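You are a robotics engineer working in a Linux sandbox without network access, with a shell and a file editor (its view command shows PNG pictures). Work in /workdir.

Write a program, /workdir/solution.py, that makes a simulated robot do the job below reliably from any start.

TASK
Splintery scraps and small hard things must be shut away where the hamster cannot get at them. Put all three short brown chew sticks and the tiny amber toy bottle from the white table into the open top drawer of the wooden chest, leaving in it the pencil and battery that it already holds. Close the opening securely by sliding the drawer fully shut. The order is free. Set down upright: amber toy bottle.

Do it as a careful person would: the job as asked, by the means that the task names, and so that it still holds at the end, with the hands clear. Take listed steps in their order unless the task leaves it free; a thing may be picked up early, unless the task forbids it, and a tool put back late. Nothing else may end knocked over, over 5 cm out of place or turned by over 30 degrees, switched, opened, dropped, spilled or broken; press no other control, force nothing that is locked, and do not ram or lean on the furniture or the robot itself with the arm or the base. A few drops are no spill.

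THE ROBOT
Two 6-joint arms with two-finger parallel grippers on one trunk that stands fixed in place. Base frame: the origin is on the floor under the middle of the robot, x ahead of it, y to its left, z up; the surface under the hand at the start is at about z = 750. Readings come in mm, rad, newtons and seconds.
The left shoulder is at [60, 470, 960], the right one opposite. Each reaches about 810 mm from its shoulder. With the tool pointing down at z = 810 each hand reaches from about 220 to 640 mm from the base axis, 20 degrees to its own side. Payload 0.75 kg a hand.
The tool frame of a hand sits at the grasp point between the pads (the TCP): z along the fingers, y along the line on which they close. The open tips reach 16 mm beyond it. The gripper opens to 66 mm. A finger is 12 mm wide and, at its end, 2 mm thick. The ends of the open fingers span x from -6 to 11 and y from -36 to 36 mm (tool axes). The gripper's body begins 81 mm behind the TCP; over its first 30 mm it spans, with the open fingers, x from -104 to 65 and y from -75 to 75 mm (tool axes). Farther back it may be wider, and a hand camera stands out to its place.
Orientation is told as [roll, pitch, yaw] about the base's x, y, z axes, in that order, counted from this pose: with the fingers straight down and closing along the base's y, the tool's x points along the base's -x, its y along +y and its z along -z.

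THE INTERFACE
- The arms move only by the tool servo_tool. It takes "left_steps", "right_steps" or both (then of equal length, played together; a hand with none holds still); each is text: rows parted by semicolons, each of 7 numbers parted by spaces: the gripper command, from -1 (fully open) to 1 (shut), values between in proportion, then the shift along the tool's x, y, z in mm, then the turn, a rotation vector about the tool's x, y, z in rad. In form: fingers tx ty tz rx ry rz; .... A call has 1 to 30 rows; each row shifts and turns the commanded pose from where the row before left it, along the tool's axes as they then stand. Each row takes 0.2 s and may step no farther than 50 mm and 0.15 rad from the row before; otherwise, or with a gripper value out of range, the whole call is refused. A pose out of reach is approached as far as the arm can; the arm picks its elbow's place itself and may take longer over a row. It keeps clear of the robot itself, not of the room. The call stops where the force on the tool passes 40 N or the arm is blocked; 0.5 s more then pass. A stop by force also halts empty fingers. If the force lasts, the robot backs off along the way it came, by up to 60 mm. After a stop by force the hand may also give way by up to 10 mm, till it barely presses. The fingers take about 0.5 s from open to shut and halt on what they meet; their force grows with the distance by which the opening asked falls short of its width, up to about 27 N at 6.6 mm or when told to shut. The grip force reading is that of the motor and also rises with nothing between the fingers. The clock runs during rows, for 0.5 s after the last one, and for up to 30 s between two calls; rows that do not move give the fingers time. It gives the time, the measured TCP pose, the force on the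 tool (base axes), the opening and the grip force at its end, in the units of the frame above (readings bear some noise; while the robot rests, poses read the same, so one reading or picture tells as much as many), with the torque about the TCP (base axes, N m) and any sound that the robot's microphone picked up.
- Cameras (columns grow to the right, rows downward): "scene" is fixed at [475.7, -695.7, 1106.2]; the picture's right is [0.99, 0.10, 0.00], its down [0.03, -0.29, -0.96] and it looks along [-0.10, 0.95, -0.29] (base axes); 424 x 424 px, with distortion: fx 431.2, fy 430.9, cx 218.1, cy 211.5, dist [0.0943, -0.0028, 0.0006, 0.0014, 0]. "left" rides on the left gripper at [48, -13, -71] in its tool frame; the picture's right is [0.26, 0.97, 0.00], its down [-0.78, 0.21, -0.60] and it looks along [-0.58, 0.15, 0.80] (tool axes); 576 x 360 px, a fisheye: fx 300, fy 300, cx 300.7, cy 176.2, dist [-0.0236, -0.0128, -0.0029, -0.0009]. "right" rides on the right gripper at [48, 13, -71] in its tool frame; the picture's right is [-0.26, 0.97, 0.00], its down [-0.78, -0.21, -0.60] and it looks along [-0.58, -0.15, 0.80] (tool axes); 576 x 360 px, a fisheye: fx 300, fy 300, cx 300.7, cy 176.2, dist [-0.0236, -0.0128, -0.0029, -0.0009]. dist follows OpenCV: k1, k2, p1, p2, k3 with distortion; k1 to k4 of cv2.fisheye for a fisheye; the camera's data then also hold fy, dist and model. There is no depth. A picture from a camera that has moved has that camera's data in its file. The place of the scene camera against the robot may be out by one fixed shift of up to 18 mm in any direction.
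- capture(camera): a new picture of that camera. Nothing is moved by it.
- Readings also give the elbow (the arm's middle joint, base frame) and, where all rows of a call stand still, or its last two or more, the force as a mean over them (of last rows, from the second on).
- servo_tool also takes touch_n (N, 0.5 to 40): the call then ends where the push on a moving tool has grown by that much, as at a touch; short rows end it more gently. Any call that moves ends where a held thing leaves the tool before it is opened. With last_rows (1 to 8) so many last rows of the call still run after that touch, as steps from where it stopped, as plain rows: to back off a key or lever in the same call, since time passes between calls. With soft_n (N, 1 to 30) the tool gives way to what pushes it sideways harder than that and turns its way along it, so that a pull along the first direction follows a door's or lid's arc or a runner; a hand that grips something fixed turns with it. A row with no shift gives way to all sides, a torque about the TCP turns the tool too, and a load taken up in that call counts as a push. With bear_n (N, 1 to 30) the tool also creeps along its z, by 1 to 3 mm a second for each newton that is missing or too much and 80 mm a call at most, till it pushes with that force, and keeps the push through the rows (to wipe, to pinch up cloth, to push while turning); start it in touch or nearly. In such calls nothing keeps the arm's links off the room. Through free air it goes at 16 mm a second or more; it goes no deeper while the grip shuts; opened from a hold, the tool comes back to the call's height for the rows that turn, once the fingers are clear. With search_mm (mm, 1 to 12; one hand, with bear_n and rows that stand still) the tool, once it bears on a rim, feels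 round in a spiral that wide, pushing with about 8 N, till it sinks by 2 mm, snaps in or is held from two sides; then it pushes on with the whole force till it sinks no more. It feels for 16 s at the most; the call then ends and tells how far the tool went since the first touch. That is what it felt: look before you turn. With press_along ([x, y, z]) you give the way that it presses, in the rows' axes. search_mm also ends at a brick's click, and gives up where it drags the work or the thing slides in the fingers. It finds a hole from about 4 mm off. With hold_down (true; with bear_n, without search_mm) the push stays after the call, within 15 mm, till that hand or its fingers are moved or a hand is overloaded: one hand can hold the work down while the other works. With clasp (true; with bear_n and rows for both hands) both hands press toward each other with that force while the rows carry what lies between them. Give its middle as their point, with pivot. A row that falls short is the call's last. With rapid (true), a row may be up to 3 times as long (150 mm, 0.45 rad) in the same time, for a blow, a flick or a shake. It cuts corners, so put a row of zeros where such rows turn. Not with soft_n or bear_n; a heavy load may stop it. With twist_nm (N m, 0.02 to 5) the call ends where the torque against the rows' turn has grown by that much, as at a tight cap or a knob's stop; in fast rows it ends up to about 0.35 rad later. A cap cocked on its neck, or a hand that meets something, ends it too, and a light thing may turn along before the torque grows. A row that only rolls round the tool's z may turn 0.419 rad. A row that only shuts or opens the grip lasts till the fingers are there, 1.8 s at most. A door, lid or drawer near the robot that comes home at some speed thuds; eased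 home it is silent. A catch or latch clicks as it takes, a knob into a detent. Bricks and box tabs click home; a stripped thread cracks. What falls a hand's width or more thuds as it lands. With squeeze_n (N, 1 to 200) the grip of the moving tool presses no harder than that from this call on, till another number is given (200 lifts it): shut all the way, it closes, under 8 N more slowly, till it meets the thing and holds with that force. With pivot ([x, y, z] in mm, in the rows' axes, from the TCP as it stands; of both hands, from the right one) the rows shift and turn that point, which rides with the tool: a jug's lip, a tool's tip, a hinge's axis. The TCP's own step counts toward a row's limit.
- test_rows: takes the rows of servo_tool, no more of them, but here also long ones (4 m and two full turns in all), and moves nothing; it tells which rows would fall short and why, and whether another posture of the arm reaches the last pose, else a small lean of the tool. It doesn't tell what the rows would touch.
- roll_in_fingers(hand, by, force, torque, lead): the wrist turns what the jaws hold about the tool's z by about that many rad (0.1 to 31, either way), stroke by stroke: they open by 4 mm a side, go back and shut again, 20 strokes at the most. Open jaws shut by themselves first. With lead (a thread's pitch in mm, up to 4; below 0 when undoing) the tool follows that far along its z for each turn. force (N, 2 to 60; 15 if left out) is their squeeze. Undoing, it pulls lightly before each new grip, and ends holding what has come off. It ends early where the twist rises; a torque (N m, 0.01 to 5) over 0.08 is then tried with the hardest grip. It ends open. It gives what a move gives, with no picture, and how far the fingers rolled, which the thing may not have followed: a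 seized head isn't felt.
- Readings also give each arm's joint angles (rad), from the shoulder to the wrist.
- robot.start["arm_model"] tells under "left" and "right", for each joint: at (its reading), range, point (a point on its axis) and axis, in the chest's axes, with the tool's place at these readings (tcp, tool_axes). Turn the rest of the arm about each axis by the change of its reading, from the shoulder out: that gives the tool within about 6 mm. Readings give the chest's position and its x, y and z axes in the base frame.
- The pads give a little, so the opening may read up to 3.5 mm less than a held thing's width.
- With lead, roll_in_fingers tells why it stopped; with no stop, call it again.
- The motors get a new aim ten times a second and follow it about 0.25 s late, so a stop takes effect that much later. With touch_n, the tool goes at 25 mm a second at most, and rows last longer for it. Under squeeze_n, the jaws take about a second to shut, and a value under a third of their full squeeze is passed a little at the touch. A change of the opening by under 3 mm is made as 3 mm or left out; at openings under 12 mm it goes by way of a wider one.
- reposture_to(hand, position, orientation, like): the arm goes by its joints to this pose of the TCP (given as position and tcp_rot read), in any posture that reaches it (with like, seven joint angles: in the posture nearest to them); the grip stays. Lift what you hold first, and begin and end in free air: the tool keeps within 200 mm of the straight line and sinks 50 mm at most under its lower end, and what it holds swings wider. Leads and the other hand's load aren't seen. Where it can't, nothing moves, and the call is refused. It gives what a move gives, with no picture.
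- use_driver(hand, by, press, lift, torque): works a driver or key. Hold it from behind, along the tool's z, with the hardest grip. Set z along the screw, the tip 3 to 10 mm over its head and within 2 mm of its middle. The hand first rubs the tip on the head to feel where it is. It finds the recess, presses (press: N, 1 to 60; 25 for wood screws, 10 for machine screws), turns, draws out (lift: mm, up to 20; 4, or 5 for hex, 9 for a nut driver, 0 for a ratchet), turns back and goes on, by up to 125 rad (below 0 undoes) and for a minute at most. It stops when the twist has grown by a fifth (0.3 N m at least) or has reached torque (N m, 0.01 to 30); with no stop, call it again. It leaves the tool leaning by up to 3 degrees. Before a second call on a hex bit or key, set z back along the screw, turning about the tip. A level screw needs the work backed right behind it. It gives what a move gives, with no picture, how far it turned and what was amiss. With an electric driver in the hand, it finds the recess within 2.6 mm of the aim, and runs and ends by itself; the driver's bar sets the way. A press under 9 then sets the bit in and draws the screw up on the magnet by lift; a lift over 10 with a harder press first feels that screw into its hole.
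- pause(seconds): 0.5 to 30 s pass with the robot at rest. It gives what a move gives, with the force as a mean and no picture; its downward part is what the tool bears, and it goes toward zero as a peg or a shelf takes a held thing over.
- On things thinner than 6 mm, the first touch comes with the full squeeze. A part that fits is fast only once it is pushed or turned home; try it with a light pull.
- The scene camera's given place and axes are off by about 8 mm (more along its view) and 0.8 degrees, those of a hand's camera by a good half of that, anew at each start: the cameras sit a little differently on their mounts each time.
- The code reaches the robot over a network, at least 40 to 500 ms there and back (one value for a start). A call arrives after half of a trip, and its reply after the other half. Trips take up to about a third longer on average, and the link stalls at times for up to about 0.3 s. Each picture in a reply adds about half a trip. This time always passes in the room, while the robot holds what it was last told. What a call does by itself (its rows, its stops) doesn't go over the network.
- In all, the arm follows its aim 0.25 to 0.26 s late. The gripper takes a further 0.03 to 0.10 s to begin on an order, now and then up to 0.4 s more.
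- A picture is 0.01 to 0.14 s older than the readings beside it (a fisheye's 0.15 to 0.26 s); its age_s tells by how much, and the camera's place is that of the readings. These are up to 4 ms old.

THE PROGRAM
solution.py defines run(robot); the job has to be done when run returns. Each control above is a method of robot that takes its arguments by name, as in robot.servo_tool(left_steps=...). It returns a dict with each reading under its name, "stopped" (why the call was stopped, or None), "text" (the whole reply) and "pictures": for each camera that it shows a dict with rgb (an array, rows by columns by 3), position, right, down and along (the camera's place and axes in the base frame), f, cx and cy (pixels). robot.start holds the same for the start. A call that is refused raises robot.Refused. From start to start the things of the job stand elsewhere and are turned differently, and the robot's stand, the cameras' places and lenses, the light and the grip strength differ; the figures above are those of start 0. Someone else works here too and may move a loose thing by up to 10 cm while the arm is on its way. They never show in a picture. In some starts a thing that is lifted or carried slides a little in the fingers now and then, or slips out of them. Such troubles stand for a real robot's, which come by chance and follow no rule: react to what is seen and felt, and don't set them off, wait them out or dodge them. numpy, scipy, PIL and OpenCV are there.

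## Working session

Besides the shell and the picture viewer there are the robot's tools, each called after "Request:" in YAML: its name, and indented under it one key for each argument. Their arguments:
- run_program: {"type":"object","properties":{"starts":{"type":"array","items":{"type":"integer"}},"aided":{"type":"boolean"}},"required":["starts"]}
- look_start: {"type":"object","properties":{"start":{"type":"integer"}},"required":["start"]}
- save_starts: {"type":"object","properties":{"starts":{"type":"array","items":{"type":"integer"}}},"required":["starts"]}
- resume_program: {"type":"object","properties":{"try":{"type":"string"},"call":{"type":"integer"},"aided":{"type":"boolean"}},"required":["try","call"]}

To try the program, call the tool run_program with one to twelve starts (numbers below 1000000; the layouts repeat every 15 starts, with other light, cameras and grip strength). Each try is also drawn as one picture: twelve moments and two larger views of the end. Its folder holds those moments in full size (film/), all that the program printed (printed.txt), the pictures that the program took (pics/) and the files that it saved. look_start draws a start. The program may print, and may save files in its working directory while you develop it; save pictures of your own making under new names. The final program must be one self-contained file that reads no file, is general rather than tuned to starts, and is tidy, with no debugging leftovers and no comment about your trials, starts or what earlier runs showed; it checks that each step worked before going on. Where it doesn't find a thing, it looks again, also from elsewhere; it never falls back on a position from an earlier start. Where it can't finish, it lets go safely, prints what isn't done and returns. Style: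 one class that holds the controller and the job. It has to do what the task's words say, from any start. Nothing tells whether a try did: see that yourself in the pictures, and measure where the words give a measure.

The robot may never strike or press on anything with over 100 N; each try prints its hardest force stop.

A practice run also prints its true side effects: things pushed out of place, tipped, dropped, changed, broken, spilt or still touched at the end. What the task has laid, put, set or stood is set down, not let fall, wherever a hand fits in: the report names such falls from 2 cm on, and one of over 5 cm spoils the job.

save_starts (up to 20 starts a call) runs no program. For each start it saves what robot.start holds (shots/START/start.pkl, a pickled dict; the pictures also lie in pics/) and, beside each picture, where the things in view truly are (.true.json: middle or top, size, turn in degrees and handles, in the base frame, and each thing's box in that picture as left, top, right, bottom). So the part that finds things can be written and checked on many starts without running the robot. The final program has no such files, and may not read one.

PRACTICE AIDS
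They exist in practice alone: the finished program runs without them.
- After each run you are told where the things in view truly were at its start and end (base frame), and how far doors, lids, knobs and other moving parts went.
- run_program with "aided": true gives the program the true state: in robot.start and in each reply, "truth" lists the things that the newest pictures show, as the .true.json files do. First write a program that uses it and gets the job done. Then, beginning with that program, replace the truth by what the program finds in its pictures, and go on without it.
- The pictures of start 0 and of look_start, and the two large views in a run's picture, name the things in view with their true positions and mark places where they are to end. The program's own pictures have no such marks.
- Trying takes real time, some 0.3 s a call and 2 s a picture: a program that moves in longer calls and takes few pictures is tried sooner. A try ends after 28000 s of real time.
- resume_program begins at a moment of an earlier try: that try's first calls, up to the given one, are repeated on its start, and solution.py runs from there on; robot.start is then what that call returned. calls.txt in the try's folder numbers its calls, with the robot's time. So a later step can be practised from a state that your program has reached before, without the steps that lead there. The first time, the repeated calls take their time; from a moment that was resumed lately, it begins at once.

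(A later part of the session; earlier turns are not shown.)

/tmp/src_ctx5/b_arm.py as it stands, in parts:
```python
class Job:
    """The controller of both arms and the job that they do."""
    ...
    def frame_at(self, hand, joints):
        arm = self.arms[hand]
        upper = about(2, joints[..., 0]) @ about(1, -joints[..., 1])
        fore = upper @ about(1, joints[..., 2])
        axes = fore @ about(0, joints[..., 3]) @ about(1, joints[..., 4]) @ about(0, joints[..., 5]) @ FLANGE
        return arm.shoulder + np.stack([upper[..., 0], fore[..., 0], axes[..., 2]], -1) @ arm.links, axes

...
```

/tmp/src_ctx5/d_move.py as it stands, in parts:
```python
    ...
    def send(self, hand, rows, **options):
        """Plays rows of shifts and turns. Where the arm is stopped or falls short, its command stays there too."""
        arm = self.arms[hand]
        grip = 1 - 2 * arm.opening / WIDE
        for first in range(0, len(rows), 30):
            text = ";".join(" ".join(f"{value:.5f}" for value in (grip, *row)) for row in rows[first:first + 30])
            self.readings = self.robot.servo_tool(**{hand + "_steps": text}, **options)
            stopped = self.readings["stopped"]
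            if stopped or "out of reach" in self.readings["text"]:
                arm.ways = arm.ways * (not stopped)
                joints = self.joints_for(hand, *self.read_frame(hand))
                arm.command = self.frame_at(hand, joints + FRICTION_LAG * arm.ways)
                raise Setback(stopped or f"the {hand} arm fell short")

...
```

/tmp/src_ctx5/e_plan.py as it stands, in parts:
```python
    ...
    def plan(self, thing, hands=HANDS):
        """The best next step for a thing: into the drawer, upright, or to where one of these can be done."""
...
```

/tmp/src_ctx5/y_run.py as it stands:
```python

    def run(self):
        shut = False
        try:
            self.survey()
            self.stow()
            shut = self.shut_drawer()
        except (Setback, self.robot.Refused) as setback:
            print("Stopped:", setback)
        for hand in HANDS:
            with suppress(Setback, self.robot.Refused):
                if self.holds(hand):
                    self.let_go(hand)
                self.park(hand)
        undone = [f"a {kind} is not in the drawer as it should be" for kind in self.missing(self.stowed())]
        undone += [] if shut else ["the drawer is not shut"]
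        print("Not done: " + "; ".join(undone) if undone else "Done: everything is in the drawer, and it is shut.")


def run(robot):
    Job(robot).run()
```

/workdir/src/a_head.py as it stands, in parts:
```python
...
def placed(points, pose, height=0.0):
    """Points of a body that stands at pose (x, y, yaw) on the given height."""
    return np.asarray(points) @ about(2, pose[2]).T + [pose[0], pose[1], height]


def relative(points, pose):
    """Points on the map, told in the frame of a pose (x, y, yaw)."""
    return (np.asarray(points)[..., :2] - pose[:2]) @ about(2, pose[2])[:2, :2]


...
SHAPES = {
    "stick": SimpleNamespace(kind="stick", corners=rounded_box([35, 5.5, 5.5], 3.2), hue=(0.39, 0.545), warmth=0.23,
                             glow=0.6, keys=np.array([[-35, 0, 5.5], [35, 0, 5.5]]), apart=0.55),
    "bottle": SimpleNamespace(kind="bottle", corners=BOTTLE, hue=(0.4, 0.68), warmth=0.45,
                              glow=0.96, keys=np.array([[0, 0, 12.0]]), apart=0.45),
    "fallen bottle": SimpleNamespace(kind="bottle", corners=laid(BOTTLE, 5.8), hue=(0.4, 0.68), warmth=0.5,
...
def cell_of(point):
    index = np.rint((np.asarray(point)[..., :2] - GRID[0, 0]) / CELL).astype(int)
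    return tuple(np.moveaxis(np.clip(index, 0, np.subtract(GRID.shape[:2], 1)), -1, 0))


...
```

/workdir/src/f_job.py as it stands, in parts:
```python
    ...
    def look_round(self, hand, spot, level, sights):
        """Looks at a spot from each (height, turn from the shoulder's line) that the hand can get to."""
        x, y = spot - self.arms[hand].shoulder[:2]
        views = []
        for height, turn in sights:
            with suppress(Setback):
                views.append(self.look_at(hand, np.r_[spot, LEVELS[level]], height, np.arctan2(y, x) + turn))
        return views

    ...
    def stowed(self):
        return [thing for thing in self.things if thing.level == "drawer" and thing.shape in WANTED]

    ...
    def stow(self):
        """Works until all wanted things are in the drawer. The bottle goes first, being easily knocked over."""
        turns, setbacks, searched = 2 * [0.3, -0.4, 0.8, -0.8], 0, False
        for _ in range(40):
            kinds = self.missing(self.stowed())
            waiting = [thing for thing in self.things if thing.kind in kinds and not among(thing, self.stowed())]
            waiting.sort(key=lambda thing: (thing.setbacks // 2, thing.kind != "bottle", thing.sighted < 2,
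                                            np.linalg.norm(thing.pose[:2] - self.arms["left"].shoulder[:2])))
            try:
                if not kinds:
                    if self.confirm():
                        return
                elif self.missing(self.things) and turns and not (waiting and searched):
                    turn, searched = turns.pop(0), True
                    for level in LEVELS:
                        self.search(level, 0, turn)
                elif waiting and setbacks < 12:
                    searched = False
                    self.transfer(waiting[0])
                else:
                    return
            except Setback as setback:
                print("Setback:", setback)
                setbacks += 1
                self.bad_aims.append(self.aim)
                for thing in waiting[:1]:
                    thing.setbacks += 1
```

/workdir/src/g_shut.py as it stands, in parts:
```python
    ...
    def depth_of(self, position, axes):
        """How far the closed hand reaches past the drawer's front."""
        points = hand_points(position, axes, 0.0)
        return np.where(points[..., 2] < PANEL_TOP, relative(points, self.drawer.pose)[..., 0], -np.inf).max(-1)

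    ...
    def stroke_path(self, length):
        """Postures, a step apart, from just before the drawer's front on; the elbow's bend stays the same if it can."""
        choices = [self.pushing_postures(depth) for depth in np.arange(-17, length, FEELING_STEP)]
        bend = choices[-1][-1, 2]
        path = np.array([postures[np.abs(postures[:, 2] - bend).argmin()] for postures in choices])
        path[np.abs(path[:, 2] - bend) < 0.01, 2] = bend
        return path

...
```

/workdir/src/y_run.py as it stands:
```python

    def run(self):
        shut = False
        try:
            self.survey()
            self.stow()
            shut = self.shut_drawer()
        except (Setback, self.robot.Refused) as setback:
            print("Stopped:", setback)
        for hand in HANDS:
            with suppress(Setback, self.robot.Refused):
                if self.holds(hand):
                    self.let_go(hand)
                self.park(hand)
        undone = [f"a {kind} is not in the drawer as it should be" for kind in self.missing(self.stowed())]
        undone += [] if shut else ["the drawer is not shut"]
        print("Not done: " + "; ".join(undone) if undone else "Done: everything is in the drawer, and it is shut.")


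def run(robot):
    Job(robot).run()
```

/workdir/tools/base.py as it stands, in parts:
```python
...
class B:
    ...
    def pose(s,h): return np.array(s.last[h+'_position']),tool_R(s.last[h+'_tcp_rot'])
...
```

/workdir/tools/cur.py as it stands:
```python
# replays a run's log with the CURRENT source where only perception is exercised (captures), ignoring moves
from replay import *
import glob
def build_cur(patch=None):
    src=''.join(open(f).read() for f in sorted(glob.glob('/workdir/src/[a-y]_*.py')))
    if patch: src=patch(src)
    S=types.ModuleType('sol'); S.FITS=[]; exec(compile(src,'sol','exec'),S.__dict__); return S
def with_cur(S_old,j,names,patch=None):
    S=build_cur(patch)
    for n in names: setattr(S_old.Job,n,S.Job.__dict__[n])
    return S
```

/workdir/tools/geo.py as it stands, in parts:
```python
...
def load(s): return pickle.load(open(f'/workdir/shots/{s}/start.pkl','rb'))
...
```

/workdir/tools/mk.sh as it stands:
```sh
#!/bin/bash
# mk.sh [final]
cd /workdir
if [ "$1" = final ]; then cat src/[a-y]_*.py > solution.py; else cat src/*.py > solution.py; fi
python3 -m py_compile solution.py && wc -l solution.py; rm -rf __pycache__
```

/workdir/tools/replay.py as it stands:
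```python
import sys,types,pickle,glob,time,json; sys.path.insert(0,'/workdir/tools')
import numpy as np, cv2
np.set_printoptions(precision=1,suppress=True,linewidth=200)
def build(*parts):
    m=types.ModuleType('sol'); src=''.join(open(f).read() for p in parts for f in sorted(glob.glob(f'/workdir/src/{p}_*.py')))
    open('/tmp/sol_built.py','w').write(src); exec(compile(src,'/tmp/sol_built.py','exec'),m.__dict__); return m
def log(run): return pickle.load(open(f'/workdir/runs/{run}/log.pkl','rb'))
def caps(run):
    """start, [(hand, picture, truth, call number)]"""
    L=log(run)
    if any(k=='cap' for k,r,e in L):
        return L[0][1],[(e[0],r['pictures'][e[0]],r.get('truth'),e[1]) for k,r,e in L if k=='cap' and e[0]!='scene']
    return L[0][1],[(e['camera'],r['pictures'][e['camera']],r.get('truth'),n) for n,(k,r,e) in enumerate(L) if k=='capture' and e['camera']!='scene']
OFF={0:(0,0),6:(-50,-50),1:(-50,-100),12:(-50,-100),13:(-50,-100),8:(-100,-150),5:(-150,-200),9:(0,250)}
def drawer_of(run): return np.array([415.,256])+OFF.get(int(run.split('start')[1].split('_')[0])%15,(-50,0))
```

```bash
cd /workdir; python3 - <<'E'
def sub(f,a,b):
    s=open(f).read(); assert s.count(a)==1,(f,a,s.count(a)); open(f,'w').write(s.replace(a,b))
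sub('src/d_move.py','''            self.readings = self.robot.servo_tool(**{hand + "_steps": text}, **options)
            stopped = self.readings["stopped"]
            if stopped or "out of reach" in self.readings["text"]:
''','''            try:
                self.readings = self.robot.servo_tool(**{hand + "_steps": text}, **options)
                stopped = self.readings["stopped"]
            except self.robot.Refused as refusal:
                stopped = f"refused: {refusal}"
            if stopped or "out of reach" in self.readings["text"]:
''')
sub('src/y_run.py','''        except (Setback, self.robot.Refused) as setback:''','''        except Setback as setback:''')
sub('src/y_run.py','''            with suppress(Setback, self.robot.Refused):''','''            with suppress(Setback):''')
E
ls tools; head -30 tools/t16.py; head -40 tools/t27.py
cat > tools/t33.py <<'E'
from cur import *
S=build_cur(); st=pickle.load(open('/workdir/shots/0/start.pkl','rb')); j=S.Job(types.SimpleNamespace(start=st))
print('min bend over the strokes; last stroke: bend range / min wrist pitch'); print('     ',*['%16d'%x for x in (-200,-150,-100,-50,0,50)])
for oy in range(-300,351,50):
    row=[]
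    for ox in (-200,-150,-100,-50,0,50):
        j.drawer=types.SimpleNamespace(pose=np.array([415.+ox,256+oy,0]),travel=343.,clicked=False); ok=True; b=[]
        try:
            while True:
                left=j.drawer.travel; L=(left-30)/np.ceil((left-30)/65) if left>50 else left+14
                P=j.stroke_path(L); pos,ax=j.frame_at('left',P[-1]); short=L-j.depth_of(pos,ax); b.append((P[:,2].min(),np.ptp(P[:,2]),short))
                if left<=50: break
                j.drawer.pose[0]+=L; j.drawer.travel-=L
            b=np.array(b); row.append('%.2f/%.2f/%3.0f'%(b[:,0].min(),b[:,1].max(),b[:,2].max()))
        except S.Setback as e: row.append('X%d'%left)
    print('%5d'%oy,*['%16s'%r for r in row])
E
python3 tools/t33.py
```

```text
again.py
base.py
core0.py
cur.py
exp_collect.py
exp_push.py
fit0.py
fric.py
fric2.py
geo.py
mk.sh
mkexp.sh
montage.py
plot.py
replay.py
seg0.py
sheet.py
sm.sh
t1.py
t10.py
t11.py
t12.py
t13.py
t14.py
t15.py
t16.py
t17.py
t18.py
t19.py
t1b.py
t2.py
t20.py
t21.py
t22.py
t23.py
t24.py
t25.py
t26.py
t27.py
t3.py
t30.py
t31.py
t32.py
t4.py
t5.py
t6.py
t7.py
t8.py
t9.py
from t8 import *
S=build('a','b','c','d','e','f','g')
import t8; t8.S=S
np.set_printoptions(precision=2)
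for s in map(int,sys.argv[1:]):
    j,D=setup(s); print('layout',s,D)
    for _ in range(11):
        left=j.drawer.travel
        length=(left - 30) / np.ceil((left - 30) / 65) if left>50 else left+14
        t0=time.time(); path=j.stroke_path(length); t0=time.time()-t0
        o=[]
        for q in path[[0,-1]]:
            p,a=j.frame_at('left',q); o.append('%s lean %3.0f'%(q,np.degrees(np.arccos(-a[2,2]))))
        P=S.hand_points(*j.frame_at('left',path),0.0); x=P[...,0]-(D[0]+327); d=j.depth_of(*j.frame_at('left',path))
        c=np.hypot(np.maximum(-x,0),np.maximum(np.maximum(P[...,2]-898,880-P[...,2]),0)).min(1)[d<=left+1].min()
        st=np.hypot(np.maximum(P[0,:,0]-18-150,0),np.maximum(P[0,:,2]-895,0)).min()
        print('  left %3.0f len %2.0f'%(left,length),*o,'step %.1f..%.1f'%(np.diff(d).min(),np.diff(d).max()),'chest %.0f stand %.0f'%(c,st),'%.1fs'%t0)
        if left<=50: break
        j.drawer.pose[0]+=length-8; j.drawer.travel-=length-8
# were things ever taken from somewhere else than where they started or were put?
import re,glob,os,json,sys,numpy as np
def truth(s):
    T=set()
    for k in range(s%15,60,15):
      for f in glob.glob(f'/workdir/shots/{k}/pics/*.true.json'):
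        d=json.load(open(f)); d=d if isinstance(d,list) else d.get('things',d)
        for t in d:
            if t['name'] in('chew stick','amber toy bottle'): T.add(tuple(t['centre'][:2]))
    return [np.array(t) for t in T]
for d in sorted(glob.glob('/workdir/runs/%s_*'%sys.argv[1])):
    if not os.path.exists(d+'/say.txt'): continue
    s=int(d.split('start')[1]); T=truth(s); out=[]; last=None
    for l in open(d+'/say.txt'):
        m=re.match(r'plan .*? (table|drawer) \[\s*(\S+)\s+(\S+)\s*\].*\[\s*(\S+)\s+(\S+)\s*\]',l)
        if m: last=np.array(m.groups()[1:],float)
        if re.search(r'fingers \w+ 0 [1-9]',l) and last is not None:
            out.append(int(min(np.linalg.norm(last[:2]-t) for t in T))); T.append(last[2:])
    print(os.path.basename(d),out)
min bend over the strokes; last stroke: bend range / min wrist pitch
                  -200             -150             -100              -50                0               50
 -300    1.27/0.00/  2    1.06/0.00/  2    0.75/0.00/  2    0.28/0.00/134    0.28/0.00/174    0.28/0.00/215
 -250    1.40/0.00/  2    1.21/0.00/  2    0.95/0.00/  2    0.56/0.00/  2    0.28/0.00/158    0.28/0.00/201
 -200    1.51/0.00/  2    1.33/0.00/  2    1.10/0.00/  2    0.78/0.00/  2    0.28/0.00/143    0.28/0.00/187
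 -150    1.60/0.00/  2    1.42/0.00/  2    1.21/0.00/  2    0.93/0.00/  2    0.48/0.00/  2    0.28/0.00/175
 -100    1.64/0.06/  2    1.49/0.00/  2    1.29/0.00/  2    1.03/0.00/  2    0.65/0.00/  2    0.28/0.00/165
  -50    1.69/0.08/  2    1.55/0.00/  2    1.35/0.00/  2    1.11/0.00/  2    0.76/0.00/  2    0.28/0.00/156
    0             X343    1.59/0.00/  2    1.39/0.00/  2    1.16/0.00/  2    0.83/0.00/  2    0.28/0.00/150
   50             X343    1.61/0.00/  2    1.42/0.00/  2    1.19/0.00/  2    0.87/0.00/  2    0.30/0.00/  2
  100             X343    1.61/0.01/  2    1.42/0.00/  2    1.20/0.00/  2    0.88/0.00/  2    0.33/0.00/  2
  150             X343    1.61/0.00/  2    1.41/0.00/  2    1.19/0.00/  2    0.86/0.00/  2    0.29/0.00/  2
  200    1.72/0.09/  2    1.58/0.00/  2    1.38/0.00/  2    1.16/0.00/  2    0.82/0.00/  2    0.28/0.00/151
  250             X343    1.60/0.00/  2    1.40/0.00/  2    1.17/0.00/  2    0.84/0.00/  2    0.28/0.00/149
  300             X343    1.62/0.00/  2    1.42/0.00/  2    1.19/0.00/  2    0.87/0.00/  2    0.32/0.00/  2
  350             X343    1.61/0.01/  2    1.42/0.00/  2    1.20/0.00/  2    0.88/0.00/  2    0.33/0.00/  2
```

```bash
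cd /workdir; cat tools/t8.py | head -40; nproc; python3 - <<'E'
import json,glob,numpy as np
OFF={0:(0,0),6:(-50,-50),1:(-50,-100),12:(-50,-100),13:(-50,-100),8:(-100,-150),5:(-150,-200),9:(0,250)}
for s in range(15):
    T={}
    for k in range(s,60,15):
      for f in glob.glob(f'/workdir/shots/{k}/pics/*.true.json'):
        d=json.load(open(f)); d=d if isinstance(d,list) else d.get('things',d)
        for t in d:
            if t['name'] in('chew stick','amber toy bottle'):
                c=np.array(t['centre'][:2])
                if not any(np.linalg.norm(c-np.array(q))<5 for q in T): T[tuple(c)]=t['name'][0]
    o=np.array(OFF.get(s,(-50,0)))
    print(s,o,*['%s(%d,%d)r%d'%(n,*(np.array(c)-o),min(np.linalg.norm(np.array(c)-[60,y]) for y in(470,-470))) for c,n in sorted(T.items(),key=lambda p:p[1])])
E
```

```text
# offline planner test on true layouts
from replay import *
S=build('a','b','c','d','e')
def truth(s):
    T={}
    for f in glob.glob(f'/workdir/shots/{s}/pics/*.true.json'):
        d=json.load(open(f)); d=d if isinstance(d,list) else d.get('things',d)
        for t in d: T[(t['name'],tuple(t.get('centre',t.get('top',[0]))))]=t
    return T
def setup(s):
    st=pickle.load(open(f'/workdir/shots/{s}/start.pkl','rb')); j=S.Job(types.SimpleNamespace(start=st)); T=truth(s)
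    D=np.array([c for (n,c) in T if n.endswith('inside')][0][:2])-[208,0]
    j.drawer=types.SimpleNamespace(pose=np.r_[D,0],travel=340.)
    x,y=np.moveaxis(S.GRID-D,-1,0)
    j.clear['table']=(x>-145)&(y<-256)&(x<400)&(y>-700)&~((abs(y+426)<14)&(abs(x-215)<70))&(np.hypot(x-195,y+516)>62)
    px,py=np.moveaxis(S.relative(S.GRID,np.r_[D+[179,3],np.radians(-73)]),-1,0)
    j.clear['drawer']=(x>31)&(x<327)&(abs(y)<150)&~((abs(px)<85)&(abs(py)<6))&(np.hypot(x-280,y+12)>25)
    for (n,c),t in T.items():
        if n in('chew stick','amber toy bottle'):
            k=n.split()[-1]; j.things.append(types.SimpleNamespace(shape=k,kind=k,level='table',pose=np.r_[c[:2],np.radians(t['yaw'])]))
    j.things.sort(key=lambda t:t.shape)
    return j,D
def show(j,t,D):
    p=j.plan(t); z=p.axes[:,2]
    sk=np.degrees((p.yaw-t.pose[2]+np.pi/2)%np.pi-np.pi/2); roll=np.degrees(np.arcsin(p.axes[2,1]))
    o='%s%s>%s p%d%s c%.0f'%(p.hand[0],'' ,p.level[0],p.pitch,(' s%d r%d'%(sk,roll) if t.shape=='stick' and (abs(sk)>1 or abs(roll)>1) else ''),p.cost)+'(%d,%d)'%tuple(p.pose[:2]-D)
    t.pose,t.level,t.shape=p.pose,p.level,p.shape
    return o
if __name__=='__main__':
  for s in map(int,sys.argv[1:]):
    j,D=setup(s); t0=time.time(); n=0; out=[]
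    for t in j.things:
        o=[]
        while t.level!='drawer' and len(o)<4:
            try: o.append(show(j,t,D)); n+=1
            except S.Setback as e: o.append('FAIL'); break
        out.append(t.shape[0].upper()+': '+' '.join(o))
    print(s,'%.1fs'%((time.time()-t0)/n),' | '.join(out))
2
0 [0 0] a(483,-168)r519 c(430,-114)r513 c(577,-101)r635 c(567,-25)r674
1 [ -50 -100] a(566,-47)r558 c(410,-30)r453 c(393,-78)r406 c(568,-109)r527
2 [-50   0] a(428,-111)r479 c(384,-120)r444 c(557,-82)r591 c(674,-64)r694
3 [-50   0] a(528,-9)r622 c(350,-10)r518 c(451,-133)r479 c(627,-93)r639
4 [-50   0] a(573,-87)r600 c(412,-126)r457 c(396,-29)r525 c(501,-95)r541
5 [-150 -200] a(486,-189)r287 c(416,-100)r267 c(527,-75)r372 c(745,-82)r567
6 [-50 -50] a(526,-177)r481 c(331,-131)r363 c(506,-107)r504 c(600,-63)r606
7 [-50   0] a(371,-55)r490 c(494,-116)r522 c(650,-68)r673 c(542,-70)r588
8 [-100 -150] a(539,-159)r411 c(546,-86)r451 c(442,-151)r328 c(721,-46)r624
9 [  0 250] a(442,-215)r578 c(306,-119)r418 c(479,-136)r549 c(536,-88)r566
10 [-50   0] a(326,-73)r451 c(368,-167)r397 c(549,-37)r616 c(557,-117)r569
11 [-50   0] a(400,-111)r461 c(395,-58)r500 c(605,-98)r619 c(539,-93)r571
12 [ -50 -100] a(353,-22)r424 c(309,-74)r356 c(515,-116)r478 c(650,-16)r645
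13 [ -50 -100] a(475,-151)r425 c(384,-78)r400 c(653,-82)r614 c(531,-98)r501
14 [-50   0] a(456,-148)r472 c(431,-22)r551 c(567,-26)r637 c(622,-95)r634
```

```bash
cd /workdir; cat > tools/t34.py <<'E'
# planner on random layouts
from cur import *
S=build_cur(); st=pickle.load(open('/workdir/shots/0/start.pkl','rb'))
def setup(o,rng):
    j=S.Job(types.SimpleNamespace(start=st)); D=np.array([415.,256])+o
    j.drawer=types.SimpleNamespace(pose=np.r_[D,0],travel=340.)
    x,y=np.moveaxis(S.GRID-D,-1,0)
    j.clear['table']=(x>-145)&(y<-256)&(x<400)&(y>-700)&~((abs(y+426)<14)&(abs(x-215)<70))&(np.hypot(x-195,y+516)>62)&~((x>285)&(y<-400))
    px,py=np.moveaxis(S.relative(S.GRID,np.r_[D+[179,3],np.radians(-73)]),-1,0)
    j.clear['drawer']=(x>31)&(x<327)&(abs(y)<150)&~((abs(px)<85)&(abs(py)<6))&(np.hypot(x-280,y+12)>25)
    for k in ['bottle']+3*['stick']:
        while True:
            p=np.r_[rng.uniform([305,-215],[745,-10])+o,rng.uniform(0,6.28)]
            body=S.placed(S.SHAPES[k].corners*[1.1,1.5,1],p)
            if min(np.linalg.norm(p[:2]-[60,y]) for y in(470,-470))>(625 if k=='bottle' else 695) or not j.clear['table'][S.cell_of(body)].all(): continue
            if any(np.linalg.norm(body[:,None,:2]-S.placed(np.linspace(-1,1,9)[:,None]*S.SHAPES[t.shape].keys[-1],t.pose)[:,:2],axis=2).min()<22 for t in j.things): continue
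            break
        j.things.append(types.SimpleNamespace(shape=k,kind=k,level='table',pose=p))
    return j,D
def step(j,t,D,hands=S.HANDS):
    p=j.plan(t,hands)
    sticks=[o for o in j.stowed() if o.kind=='stick']
    if p.cramped and p.hand=='right' and sticks and j.spare_moves:
        j.spare_moves-=1; o,c=step(j,sticks[-1],D,['left']); return 'room:'+o,c
    o='%s(%d,%d,%d)%s>%s c%.0f'%(t.shape[0],*(t.pose[:2]-D+[415,256]),np.degrees(t.pose[2])%180,p.hand[0],p.level[0],p.cost)
    t.pose,t.level,t.shape=p.pose,p.level,p.shape; j.things.remove(t) if False else None
    j.things=[u for u in j.things if u is not t]+[t]
    return o,p.cost
OFFS=[(0,0),(-50,0),(-50,-50),(-50,-100),(-100,-150),(-150,-200),(0,250),(0,-50),(-100,-100),(-100,-200),(0,150),(-50,200),(-100,0),(0,100)]
if __name__=='__main__':
  for seed in range(int(sys.argv[1]),int(sys.argv[2])):
    rng=np.random.default_rng(seed); o=OFFS[seed%len(OFFS)]; j,D=setup(np.array(o),rng); out=[]; worst=0
    for _ in range(14):
        W=sorted((t for t in j.things if t.level=='table'),key=lambda t:(t.kind!='bottle',np.linalg.norm(t.pose[:2]-[60,470])))
        if not W: break
        try: s,c=step(j,W[0],D)
        except S.Setback as e: s,c='FAIL%s'%(W[0].pose[:2]-o),999
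        out.append(s); worst=max(worst,c)
        if c==999: break
    print(seed,o,len(out),'%.0f'%worst,*(out if worst>38 or len(out)>8 else []),flush=True)
E
(OMP_NUM_THREADS=1 timeout 560 python3 tools/t34.py 0 42 > /tmp/a.txt 2>&1 & OMP_NUM_THREADS=1 timeout 560 python3 tools/t34.py 42 84 > /tmp/b.txt 2>&1; wait); cat /tmp/a.txt /tmp/b.txt | awk 'NF>5' | cut -c1-330; cat /tmp/a.txt /tmp/b.txt | wc -l
```

```text
11 (-50, 200) 4 48 b(361,-112,36)l>d c1 s(317,-184,153)l>d c1 s(578,-139,4)l>d c48 s(651,-77,4)l>d c5
19 (-150, -200) 4 49 b(489,-25,98)r>d c1 s(331,-151,78)r>d c49 s(708,-24,157)r>d c9 s(648,-104,112)r>d c10
53 (-50, 200) 4 51 b(309,-67,119)l>d c1 s(568,-85,65)l>d c2 s(665,-73,179)l>d c5 s(643,-155,108)l>d c51
56 (0, 0) 7 48 b(571,-141,31)r>t c48 b(320,-40,59)l>d c1 s(430,-68,118)l>d c2 s(419,-208,33)r>t c6 s(340,-40,165)l>d c3 s(548,-132,80)r>t c9 s(320,-80,90)l>d c4
61 (-150, -200) 4 50 b(469,-56,61)r>d c1 s(313,-210,156)r>d c50 s(617,-126,178)r>d c11 s(509,-199,121)r>d c11
75 (-150, -200) 4 53 b(398,-183,59)r>d c2 s(310,-130,116)r>d c49 s(314,-186,174)r>d c53 s(742,-46,123)r>d c12
84
```

```bash
cd /workdir; tools/mk.sh
```

```text
1281 solution.py
```

Request:
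run_program:
  starts: [107,108,109,111,112,115,120,127]

```text
start 107: the program ran to its end; ended at 692 s after 445 calls; force stops 0; side effects: none; picture: runs/023_start107/film.png
truly, at the start (base frame, mm): chew stick middle [334.0, -120.0, 755.0], turned -123.0 degrees; top right craft chest drawer inside top [573.0, 256.0, 790.0], turned -90.0 degrees; chew stick middle [507.0, -82.0, 755.0], turned 130.0 degrees; chew stick middle [624.0, -64.0, 755.0], turned 130.0 degrees; amber toy bottle middle [378.0, -111.0, 766.0], turned -147.0 degrees; top right craft chest drawer middle [519.0, 256.0, 805.0], slid to 340.0 (shut 0.0, open 343.0); pencil middle [544.0, 259.0, 794.0], turned -73.0 degrees; aa battery middle [645.0, 244.0, 797.0], turned -70.0 degrees
truly, at the end (base frame, mm): chew stick middle [821.0, 219.0, 796.0], turned -1.0 degrees; chew stick middle [804.0, 160.0, 796.0], turned 30.0 degrees; chew stick middle [941.0, 298.0, 796.0], turned -16.0 degrees; amber toy bottle middle [824.0, 296.0, 807.0], turned 46.0 degrees; top right craft chest drawer middle [859.0, 256.0, 805.0], slid to 0.0 (shut 0.0, open 343.0); carrot cube middle [527.0, -482.0, 767.0], turned 73.0 degrees; food pellet middle [525.0, -530.0, 768.0], turned -87.0 degrees; apple piece middle [523.0, -403.0, 767.0], turned 72.0 degrees; apple piece middle [558.0, -462.0, 767.0], turned -84.0 degrees; food pellet middle [566.0, -507.0, 768.0], turned -34.0 degrees; broccoli floret middle [558.0, -539.0, 768.0], turned -59.0 degrees; wooden board middle [565.0, -470.0, 756.0], turned -88.0 degrees; bamboo feeding tongs middle [571.0, -340.0, 754.0], turned -90.0 degrees; carrot mini sushi middle [535.0, -654.0, 765.0], turned -56.0 degrees; food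 pellet middle [604.0, -476.0, 768.0], turned 71.0 degrees; carrot cube middle [606.0, -436.0, 768.0], turned -55.0 degrees
truly, parts that move: top right craft chest drawer slides from 0 (shut) to 343 (open) mm: 340 at the start, -0 to 340 on the way, 0 at the end; tongs arm turns from 0 (shut) to 8 (open) degrees: -0 at the start, -0 to -0 on the way, -0 at the end; kitchen scale tare button slides from 0 (shut) to 2 (open) mm: -0 at the start, -0 to -0 on the way, -0 at the end; second right craft chest drawer slides from 0 (shut) to 343 (open) mm: 0 at the start, 0 to 0 on the way, 0 at the end; third right craft chest drawer slides from 0 (shut) to 343 (open) mm: 0 at the start, 0 to 0 on the way, 0 at the end; desk lamp switch slides from 0 (shut) to 2 (open) mm: -0 at the start, -0 to -0 on the way, -0 at the end; top left craft chest drawer slides from 0 (shut) to 343 (open) mm: 0 at the start, 0 to 0 on the way, 0 at the end; second left craft chest drawer slides from 0 (shut) to 343 (open) mm: 0 at the start, 0 to 0 on the way, 0 at the end
Done: everything is in the drawer, and it is shut.

start 108: the program ran to its end; ended at 664 s after 480 calls; force stops 0; side effects: none; picture: runs/023_start108/film.png
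truly, at the start (base frame, mm): chew stick middle [300.0, -10.0, 755.0], turned -179.0 degrees; top right craft chest drawer inside top [573.0, 256.0, 790.0], turned -90.0 degrees; chew stick middle [401.0, -133.0, 755.0], turned -146.0 degrees; chew stick middle [577.0, -93.0, 755.0], turned -134.0 degrees; amber toy bottle middle [478.0, -9.0, 766.0], turned -114.0 degrees; top right craft chest drawer middle [519.0, 256.0, 805.0], slid to 340.0 (shut 0.0, open 343.0); pencil middle [544.0, 259.0, 794.0], turned -73.0 degrees; aa battery middle [645.0, 244.0, 797.0], turned -70.0 degrees; feed bowl middle [560.0, -260.0, 767.0], turned -90.0 degrees; teaspoon middle [580.0, -170.0, 757.0], turned 5.0 degrees; bamboo feeding tongs middle [571.0, -340.0, 754.0], turned -90.0 degrees; tongs arm middle [572.0, -329.0, 754.0], turned to -0.0 degrees (shut 0.0, open 8.0); kitchen scale tare button middle [674.0, -255.0, 769.0], slid to -0.0 (shut 0.0, open 2.0)
truly, at the end (base frame, mm): chew stick middle [821.0, 176.0, 796.0], turned 76.0 degrees; chew stick middle [803.0, 239.0, 796.0], turned 30.0 degrees; chew stick middle [923.0, 317.0, 796.0], turned -74.0 degrees; amber toy bottle middle [827.0, 299.0, 807.0], turned -34.0 degrees; top right craft chest drawer middle [859.0, 256.0, 805.0], slid to 0.0 (shut 0.0, open 343.0); carrot cube middle [527.0, -482.0, 767.0], turned 73.0 degrees; food pellet middle [525.0, -530.0, 768.0], turned -87.0 degrees; apple piece middle [523.0, -403.0, 767.0], turned 72.0 degrees; apple piece middle [558.0, -462.0, 767.0], turned -84.0 degrees; food pellet middle [566.0, -507.0, 768.0], turned -34.0 degrees; broccoli floret middle [558.0, -539.0, 768.0], turned -59.0 degrees; wooden board middle [565.0, -470.0, 756.0],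 turned -88.0 degrees; bamboo feeding tongs middle [571.0, -340.0, 754.0], turned -90.0 degrees; carrot mini sushi middle [535.0, -654.0, 765.0], turned -56.0 degrees; food pellet middle [604.0, -476.0, 768.0], turned 71.0 degrees; carrot cube middle [606.0, -436.0, 768.0], turned -55.0 degrees
truly, parts that move: top right craft chest drawer slides from 0 (shut) to 343 (open) mm: 340 at the start, -0 to 340.5 on the way, 0 at the end; tongs arm turns from 0 (shut) to 8 (open) degrees: -0 at the start, -0 to -0 on the way, -0 at the end; kitchen scale tare button slides from 0 (shut) to 2 (open) mm: -0 at the start, -0 to -0 on the way, -0 at the end; second right craft chest drawer slides from 0 (shut) to 343 (open) mm: 0 at the start, 0 to 0 on the way, 0 at the end; third right craft chest drawer slides from 0 (shut) to 343 (open) mm: 0 at the start, 0 to 0 on the way, 0 at the end; top left craft chest drawer slides from 0 (shut) to 343 (open) mm: 0 at the start, 0 to 0 on the way, 0 at the end; second left craft chest drawer slides from 0 (shut) to 343 (open) mm: 0 at the start, 0 to 0 on the way, 0 at the end
Setback: the fingers missed the stick
Done: everything is in the drawer, and it is shut.

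start 109: the program ran to its end; ended at 532 s after 375 calls; force stops 0; side effects: none; picture: runs/023_start109/film.png
truly, at the start (base frame, mm): chew stick middle [362.0, -126.0, 755.0], turned 148.0 degrees; top right craft chest drawer inside top [573.0, 256.0, 790.0], turned -90.0 degrees; chew stick middle [346.0, -29.0, 755.0], turned 163.0 degrees; chew stick middle [451.0, -95.0, 755.0], turned -115.0 degrees; amber toy bottle middle [523.0, -87.0, 766.0], turned 46.0 degrees; top right craft chest drawer middle [519.0, 256.0, 805.0], slid to 340.0 (shut 0.0, open 343.0); pencil middle [544.0, 259.0, 794.0], turned -73.0 degrees; aa battery middle [645.0, 244.0, 797.0], turned -70.0 degrees; teaspoon middle [580.0, -170.0, 757.0], turned 5.0 degrees; feed bowl middle [560.0, -260.0, 767.0], turned -90.0 degrees; bamboo feeding tongs middle [571.0, -340.0, 754.0], turned -90.0 degrees; tongs arm middle [572.0, -329.0, 754.0], turned to -0.0 degrees (shut 0.0, open 8.0); apple piece middle [523.0, -403.0, 767.0], turned 72.0 degrees; kitchen scale tare button middle [674.0, -255.0, 769.0], slid to -0.0 (shut 0.0, open 2.0)
truly, at the end (base frame, mm): chew stick middle [944.0, 296.0, 796.0], turned 165.0 degrees; chew stick middle [821.0, 175.0, 796.0], turned 75.0 degrees; chew stick middle [821.0, 338.0, 796.0], turned -59.0 degrees; amber toy bottle middle [820.0, 274.0, 807.0], turned -163.0 degrees; top right craft chest drawer middle [859.0, 256.0, 805.0], slid to 0.0 (shut 0.0, open 343.0); pumpkin seed middle [521.0, -438.0, 763.0], turned -54.0 degrees; carrot cube middle [527.0, -482.0, 767.0], turned 73.0 degrees; food pellet middle [525.0, -530.0, 768.0], turned -87.0 degrees; apple piece middle [523.0, -403.0, 767.0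], turned 72.0 degrees; apple piece middle [558.0, -462.0, 767.0], turned -84.0 degrees; food pellet middle [566.0, -507.0, 768.0], turned -34.0 degrees; broccoli floret middle [558.0, -539.0, 768.0], turned -59.0 degrees; wooden board middle [565.0, -470.0, 756.0], turned -88.0 degrees; bamboo feeding tongs middle [571.0, -340.0, 754.0], turned -90.0 degrees; carrot mini sushi middle [535.0, -654.0, 765.0], turned -56.0 degrees; food pellet middle [604.0, -476.0, 768.0], turned 71.0 degrees
truly, parts that move: top right craft chest drawer slides from 0 (shut) to 343 (open) mm: 340 at the start, -0 to 340 on the way, 0 at the end; tongs arm turns from 0 (shut) to 8 (open) degrees: -0 at the start, -0 to -0 on the way, -0 at the end; kitchen scale tare button slides from 0 (shut) to 2 (open) mm: -0 at the start, -0 to -0 on the way, -0 at the end; second right craft chest drawer slides from 0 (shut) to 343 (open) mm: 0 at the start, 0 to 0 on the way, 0 at the end; third right craft chest drawer slides from 0 (shut) to 343 (open) mm: 0 at the start, 0 to 0 on the way, 0 at the end; top left craft chest drawer slides from 0 (shut) to 343 (open) mm: 0 at the start, 0 to 0 on the way, 0 at the end; second left craft chest drawer slides from 0 (shut) to 343 (open) mm: 0 at the start, 0 to 0 on the way, 0 at the end
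Done: everything is in the drawer, and it is shut.

start 111: the program ran to its end; ended at 645 s after 480 calls; force stops 0; side effects: none; picture: runs/023_start111/film.png
truly, at the start (base frame, mm): chew stick middle [281.0, -181.0, 755.0], turned 177.0 degrees; top right craft chest drawer inside top [573.0, 206.0, 790.0], turned -90.0 degrees; chew stick middle [456.0, -157.0, 755.0], turned 161.0 degrees; chew stick middle [550.0, -113.0, 755.0], turned -68.0 degrees; amber toy bottle middle [476.0, -227.0, 766.0], turned 1.0 degrees; top right craft chest drawer middle [519.0, 206.0, 805.0], slid to 340.0 (shut 0.0, open 343.0); pencil middle [544.0, 209.0, 794.0], turned -73.0 degrees; aa battery middle [645.0, 194.0, 797.0], turned -70.0 degrees; feed bowl middle [560.0, -310.0, 767.0], turned -90.0 degrees; teaspoon middle [580.0, -220.0, 757.0], turned 5.0 degrees
truly, at the end (base frame, mm): chew stick middle [820.0, 191.0, 796.0], turned -105.0 degrees; chew stick middle [801.0, 253.0, 796.0], turned -136.0 degrees; chew stick middle [941.0, 253.0, 796.0], turned -16.0 degrees; amber toy bottle middle [821.0, 114.0, 807.0], turned 15.0 degrees; top right craft chest drawer middle [859.0, 206.0, 805.0], slid to -0.0 (shut 0.0, open 343.0); apple piece middle [523.0, -453.0, 767.0], turned 72.0 degrees; carrot cube middle [527.0, -532.0, 767.0], turned 73.0 degrees; food pellet middle [525.0, -580.0, 768.0], turned -87.0 degrees; apple piece middle [558.0, -512.0, 767.0], turned -84.0 degrees; bamboo feeding tongs middle [571.0, -390.0, 754.0], turned -90.0 degrees; food pellet middle [566.0, -557.0, 768.0], turned -34.0 degrees; wooden board middle [565.0, -520.0, 756.0], turned -88.0 degrees; broccoli floret middle [558.0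, -589.0, 768.0], turned -59.0 degrees; tongs arm middle [572.0, -379.0, 754.0], turned to -0.0 degrees (shut 0.0, open 8.0); carrot cube middle [606.0, -486.0, 768.0], turned -55.0 degrees; feed bowl middle [560.0, -310.0, 767.0], turned -90.0 degrees
truly, parts that move: top right craft chest drawer slides from 0 (shut) to 343 (open) mm: 340 at the start, -0 to 340.2 on the way, -0 at the end; tongs arm turns from 0 (shut) to 8 (open) degrees: -0 at the start, -0 to -0 on the way, -0 at the end; kitchen scale tare button slides from 0 (shut) to 2 (open) mm: -0 at the start, -0 to -0 on the way, -0 at the end; second right craft chest drawer slides from 0 (shut) to 343 (open) mm: 0 at the start, 0 to 0 on the way, 0 at the end; third right craft chest drawer slides from 0 (shut) to 343 (open) mm: 0 at the start, 0 to 0 on the way, 0 at the end; desk lamp switch slides from 0 (shut) to 2 (open) mm: -0 at the start, -0 to -0 on the way, -0 at the end; top left craft chest drawer slides from 0 (shut) to 343 (open) mm: 0 at the start, 0 to 0 on the way, 0 at the end; second left craft chest drawer slides from 0 (shut) to 343 (open) mm: 0 at the start, 0 to 0 on the way, 0 at the end
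Done: everything is in the drawer, and it is shut.

start 112: the program ran to its end; ended at 585 s after 425 calls; force stops 0; side effects: none; picture: runs/023_start112/film.png
truly, at the start (base frame, mm): chew stick middle [444.0, -116.0, 755.0], turned -168.0 degrees; top right craft chest drawer inside top [573.0, 256.0, 790.0], turned -90.0 degrees; chew stick middle [600.0, -68.0, 755.0], turned -44.0 degrees; chew stick middle [492.0, -70.0, 755.0], turned -170.0 degrees; amber toy bottle middle [321.0, -55.0, 766.0], turned 84.0 degrees; top right craft chest drawer middle [519.0, 256.0, 805.0], slid to 340.0 (shut 0.0, open 343.0); pencil middle [544.0, 259.0, 794.0], turned -73.0 degrees; feed bowl middle [560.0, -260.0, 767.0], turned -90.0 degrees; teaspoon middle [580.0, -170.0, 757.0], turned 5.0 degrees; bamboo feeding tongs middle [571.0, -340.0, 754.0], turned -90.0 degrees; aa battery middle [645.0, 244.0, 797.0], turned -70.0 degrees; tongs arm middle [572.0, -329.0, 754.0], turned to -0.0 degrees (shut 0.0, open 8.0); apple piece middle [523.0, -403.0, 767.0], turned 72.0 degrees; kitchen scale tare button middle [674.0, -255.0, 769.0], slid to -0.0 (shut 0.0, open 2.0)
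truly, at the end (base frame, mm): chew stick middle [823.0, 332.0, 796.0], turned -121.0 degrees; chew stick middle [921.0, 331.0, 796.0], turned 120.0 degrees; chew stick middle [822.0, 251.0, 796.0], turned -121.0 degrees; amber toy bottle middle [840.0, 195.0, 807.0], turned 106.0 degrees; top right craft chest drawer middle [859.0, 256.0, 805.0], slid to 0.0 (shut 0.0, open 343.0); carrot cube middle [527.0, -482.0, 767.0], turned 73.0 degrees; food pellet middle [525.0, -530.0, 768.0], turned -87.0 degrees; apple piece middle [523.0, -403.0, 767.0], turned 72.0 degrees; apple piece middle [558.0, -462.0, 767.0], turned -84.0 degrees; broccoli floret middle [558.0, -539.0, 768.0], turned -59.0 degrees; food pellet middle [566.0, -507.0, 768.0], turned -34.0 degrees; wooden board middle [565.0, -470.0, 756.0], turned -88.0 degrees; carrot mini sushi middle [535.0, -654.0, 765.0], turned -56.0 degrees; bamboo feeding tongs middle [571.0, -340.0, 754.0], turned -90.0 degrees; food pellet middle [604.0, -477.0, 768.0], turned 71.0 degrees; carrot cube middle [606.0, -436.0, 768.0], turned -55.0 degrees
truly, parts that move: top right craft chest drawer slides from 0 (shut) to 343 (open) mm: 340 at the start, -0 to 340 on the way, 0 at the end; tongs arm turns from 0 (shut) to 8 (open) degrees: -0 at the start, -0 to -0 on the way, -0 at the end; kitchen scale tare button slides from 0 (shut) to 2 (open) mm: -0 at the start, -0 to -0 on the way, -0 at the end; second right craft chest drawer slides from 0 (shut) to 343 (open) mm: 0 at the start, 0 to 0 on the way, 0 at the end; third right craft chest drawer slides from 0 (shut) to 343 (open) mm: 0 at the start, 0 to 0 on the way, 0 at the end; top left craft chest drawer slides from 0 (shut) to 343 (open) mm: 0 at the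 start, 0 to 0 on the way, 0 at the end; second left craft chest drawer slides from 0 (shut) to 343 (open) mm: 0 at the start, 0 to 0 on the way, 0 at the end
Done: everything is in the drawer, and it is shut.

start 115: the program ran to its end; ended at 596 s after 417 calls; force stops 0; side effects: none; picture: runs/023_start115/film.png
truly, at the start (base frame, mm): chew stick middle [318.0, -167.0, 755.0], turned -85.0 degrees; top right craft chest drawer inside top [573.0, 256.0, 790.0], turned -90.0 degrees; chew stick middle [499.0, -37.0, 755.0], turned 47.0 degrees; chew stick middle [507.0, -117.0, 755.0], turned 162.0 degrees; amber toy bottle middle [276.0, -73.0, 766.0], turned -67.0 degrees; top right craft chest drawer middle [519.0, 256.0, 805.0], slid to 340.0 (shut 0.0, open 343.0); pencil middle [544.0, 259.0, 794.0], turned -73.0 degrees; aa battery middle [645.0, 244.0, 797.0], turned -70.0 degrees; feed bowl middle [560.0, -260.0, 767.0], turned -90.0 degrees; teaspoon middle [580.0, -170.0, 757.0], turned 5.0 degrees
truly, at the end (base frame, mm): chew stick middle [809.0, 332.0, 796.0], turned 134.0 degrees; chew stick middle [828.0, 176.0, 796.0], turned 76.0 degrees; chew stick middle [928.0, 317.0, 796.0], turned -60.0 degrees; amber toy bottle middle [808.0, 255.0, 807.0], turned -141.0 degrees; top right craft chest drawer middle [859.0, 256.0, 805.0], slid to 0.0 (shut 0.0, open 343.0); carrot cube middle [527.0, -482.0, 767.0], turned 73.0 degrees; pumpkin seed middle [521.0, -438.0, 763.0], turned -54.0 degrees; food pellet middle [525.0, -530.0, 768.0], turned -87.0 degrees; apple piece middle [523.0, -403.0, 767.0], turned 72.0 degrees; apple piece middle [558.0, -462.0, 767.0], turned -84.0 degrees; food pellet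 middle [566.0, -507.0, 768.0], turned -34.0 degrees; broccoli floret middle [558.0, -539.0, 768.0], turned -59.0 degrees; wooden board middle [565.0, -470.0, 756.0], turned -88.0 degrees; pumpkin seed middle [573.0, -410.0, 763.0], turned -7.0 degrees; bamboo feeding tongs middle [571.0, -340.0, 754.0], turned -90.0 degrees; carrot mini sushi middle [535.0, -654.0, 765.0], turned -56.0 degrees
truly, parts that move: top right craft chest drawer slides from 0 (shut) to 343 (open) mm: 340 at the start, -0 to 340 on the way, 0 at the end; tongs arm turns from 0 (shut) to 8 (open) degrees: -0 at the start, -0 to -0 on the way, -0 at the end; kitchen scale tare button slides from 0 (shut) to 2 (open) mm: -0 at the start, -0 to -0 on the way, -0 at the end; second right craft chest drawer slides from 0 (shut) to 343 (open) mm: 0 at the start, 0 to 0 on the way, 0 at the end; third right craft chest drawer slides from 0 (shut) to 343 (open) mm: 0 at the start, 0 to 0 on the way, 0 at the end; top left craft chest drawer slides from 0 (shut) to 343 (open) mm: 0 at the start, 0 to 0 on the way, 0 at the end; second left craft chest drawer slides from 0 (shut) to 343 (open) mm: 0 at the start, 0 to 0 on the way, 0 at the end
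Done: everything is in the drawer, and it is shut.

start 120: the program ran to its end; ended at 625 s after 426 calls; force stops 0; side effects: none; picture: runs/023_start120/film.png
truly, at the start (base frame, mm): chew stick middle [430.0, -114.0, 755.0], turned 5.0 degrees; top right craft chest drawer inside top [623.0, 256.0, 790.0], turned -90.0 degrees; chew stick middle [577.0, -101.0, 755.0], turned 3.0 degrees; chew stick middle [567.0, -25.0, 755.0], turned 151.0 degrees; amber toy bottle middle [483.0, -168.0, 766.0], turned -9.0 degrees; top right craft chest drawer middle [569.0, 256.0, 805.0], slid to 340.0 (shut 0.0, open 343.0); pencil middle [594.0, 259.0, 794.0], turned -73.0 degrees; feed bowl middle [610.0, -260.0, 767.0], turned -90.0 degrees; teaspoon middle [630.0, -170.0, 757.0], turned 5.0 degrees; aa battery middle [695.0, 244.0, 797.0], turned -70.0 degrees; bamboo feeding tongs middle [621.0, -340.0, 754.0], turned -90.0 degrees; tongs arm middle [622.0, -329.0, 754.0], turned to -0.0 degrees (shut 0.0, open 8.0); apple piece middle [573.0, -403.0, 767.0], turned 72.0 degrees
truly, at the end (base frame, mm): chew stick middle [856.0, 277.0, 796.0], turned 150.0 degrees; chew stick middle [979.0, 335.0, 796.0], turned -135.0 degrees; chew stick middle [838.0, 336.0, 796.0], turned -60.0 degrees; amber toy bottle middle [877.0, 196.0, 807.0], turned 45.0 degrees; top right craft chest drawer middle [909.0, 256.0, 805.0], slid to 0.0 (shut 0.0, open 343.0); pumpkin seed middle [570.0, -438.0, 763.0], turned -54.0 degrees; carrot cube middle [577.0, -482.0, 767.0], turned 73.0 degrees; apple piece middle [573.0, -403.0, 767.0], turned 72.0 degrees; food pellet middle [575.0, -530.0, 768.0], turned -87.0 degrees; apple piece middle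 [608.0, -462.0, 767.0], turned -84.0 degrees; broccoli floret middle [608.0, -539.0, 768.0], turned -59.0 degrees; food pellet middle [616.0, -507.0, 768.0], turned -34.0 degrees; wooden board middle [615.0, -470.0, 756.0], turned -88.0 degrees; bamboo feeding tongs middle [621.0, -340.0, 754.0], turned -90.0 degrees; carrot mini sushi middle [585.0, -654.0, 765.0], turned -56.0 degrees; food pellet middle [654.0, -477.0, 768.0], turned 71.0 degrees
truly, parts that move: top right craft chest drawer slides from 0 (shut) to 343 (open) mm: 340 at the start, -0 to 340 on the way, 0 at the end; tongs arm turns from 0 (shut) to 8 (open) degrees: -0 at the start, -0 to -0 on the way, -0 at the end; kitchen scale tare button slides from 0 (shut) to 2 (open) mm: -0 at the start, -0 to -0 on the way, -0 at the end; second right craft chest drawer slides from 0 (shut) to 343 (open) mm: 0 at the start, 0 to 0 on the way, 0 at the end; top left craft chest drawer slides from 0 (shut) to 343 (open) mm: 0 at the start, 0 to 0 on the way, 0 at the end; third right craft chest drawer slides from 0 (shut) to 343 (open) mm: 0 at the start, 0 to 0 on the way, 0 at the end; second left craft chest drawer slides from 0 (shut) to 343 (open) mm: 0 at the start, 0 to 0 on the way, 0 at the end
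Done: everything is in the drawer, and it is shut.

start 127: the program ran to its end; ended at 561 s after 395 calls; force stops 0; side effects: none; picture: runs/023_start127/film.png
truly, at the start (base frame, mm): chew stick middle [444.0, -116.0, 755.0], turned -168.0 degrees; top right craft chest drawer inside top [573.0, 256.0, 790.0], turned -90.0 degrees; chew stick middle [600.0, -68.0, 755.0], turned -44.0 degrees; chew stick middle [492.0, -70.0, 755.0], turned -170.0 degrees; amber toy bottle middle [321.0, -55.0, 766.0], turned 84.0 degrees; top right craft chest drawer middle [519.0, 256.0, 805.0], slid to 340.0 (shut 0.0, open 343.0); pencil middle [544.0, 259.0, 794.0], turned -73.0 degrees; feed bowl middle [560.0, -260.0, 767.0], turned -90.0 degrees; teaspoon middle [580.0, -170.0, 757.0], turned 5.0 degrees; bamboo feeding tongs middle [571.0, -340.0, 754.0], turned -90.0 degrees; tongs arm middle [572.0, -329.0, 754.0], turned to -0.0 degrees (shut 0.0, open 8.0); apple piece middle [523.0, -403.0, 767.0], turned 72.0 degrees; aa battery middle [645.0, 244.0, 797.0], turned -70.0 degrees; kitchen scale tare button middle [674.0, -255.0, 769.0], slid to -0.0 (shut 0.0, open 2.0)
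truly, at the end (base frame, mm): chew stick middle [824.0, 326.0, 796.0], turned 59.0 degrees; chew stick middle [920.0, 329.0, 796.0], turned 120.0 degrees; chew stick middle [818.0, 191.0, 796.0], turned -1.0 degrees; amber toy bottle middle [822.0, 268.0, 807.0], turned 145.0 degrees; top right craft chest drawer middle [859.0, 256.0, 805.0], slid to -0.0 (shut 0.0, open 343.0); carrot cube middle [527.0, -482.0, 767.0], turned 73.0 degrees; food pellet middle [525.0, -530.0, 768.0], turned -87.0 degrees; apple piece middle [523.0, -403.0, 767.0], turned 72.0 degrees; apple piece middle [558.0, -462.0, 767.0], turned -84.0 degrees; broccoli floret middle [558.0, -539.0, 768.0], turned -59.0 degrees; food pellet middle [566.0, -507.0, 768.0], turned -34.0 degrees; wooden board middle [565.0, -470.0, 756.0], turned -88.0 degrees; carrot mini sushi middle [535.0, -654.0, 765.0], turned -56.0 degrees; bamboo feeding tongs middle [571.0, -340.0, 754.0], turned -90.0 degrees; food pellet middle [604.0, -477.0, 768.0], turned 71.0 degrees; carrot cube middle [606.0, -436.0, 768.0], turned -55.0 degrees
truly, parts that move: top right craft chest drawer slides from 0 (shut) to 343 (open) mm: 340 at the start, -0 to 340 on the way, -0 at the end; tongs arm turns from 0 (shut) to 8 (open) degrees: -0 at the start, -0 to -0 on the way, -0 at the end; kitchen scale tare button slides from 0 (shut) to 2 (open) mm: -0 at the start, -0 to -0 on the way, -0 at the end; second right craft chest drawer slides from 0 (shut) to 343 (open) mm: 0 at the start, 0 to 0 on the way, 0 at the end; top left craft chest drawer slides from 0 (shut) to 343 (open) mm: 0 at the start, 0 to 0 on the way, 0 at the end; third right craft chest drawer slides from 0 (shut) to 343 (open) mm: 0 at the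 start, 0 to 0 on the way, 0 at the end; second left craft chest drawer slides from 0 (shut) to 343 (open) mm: 0 at the start, 0 to 0 on the way, 0 at the end
Done: everything is in the drawer, and it is shut.
```

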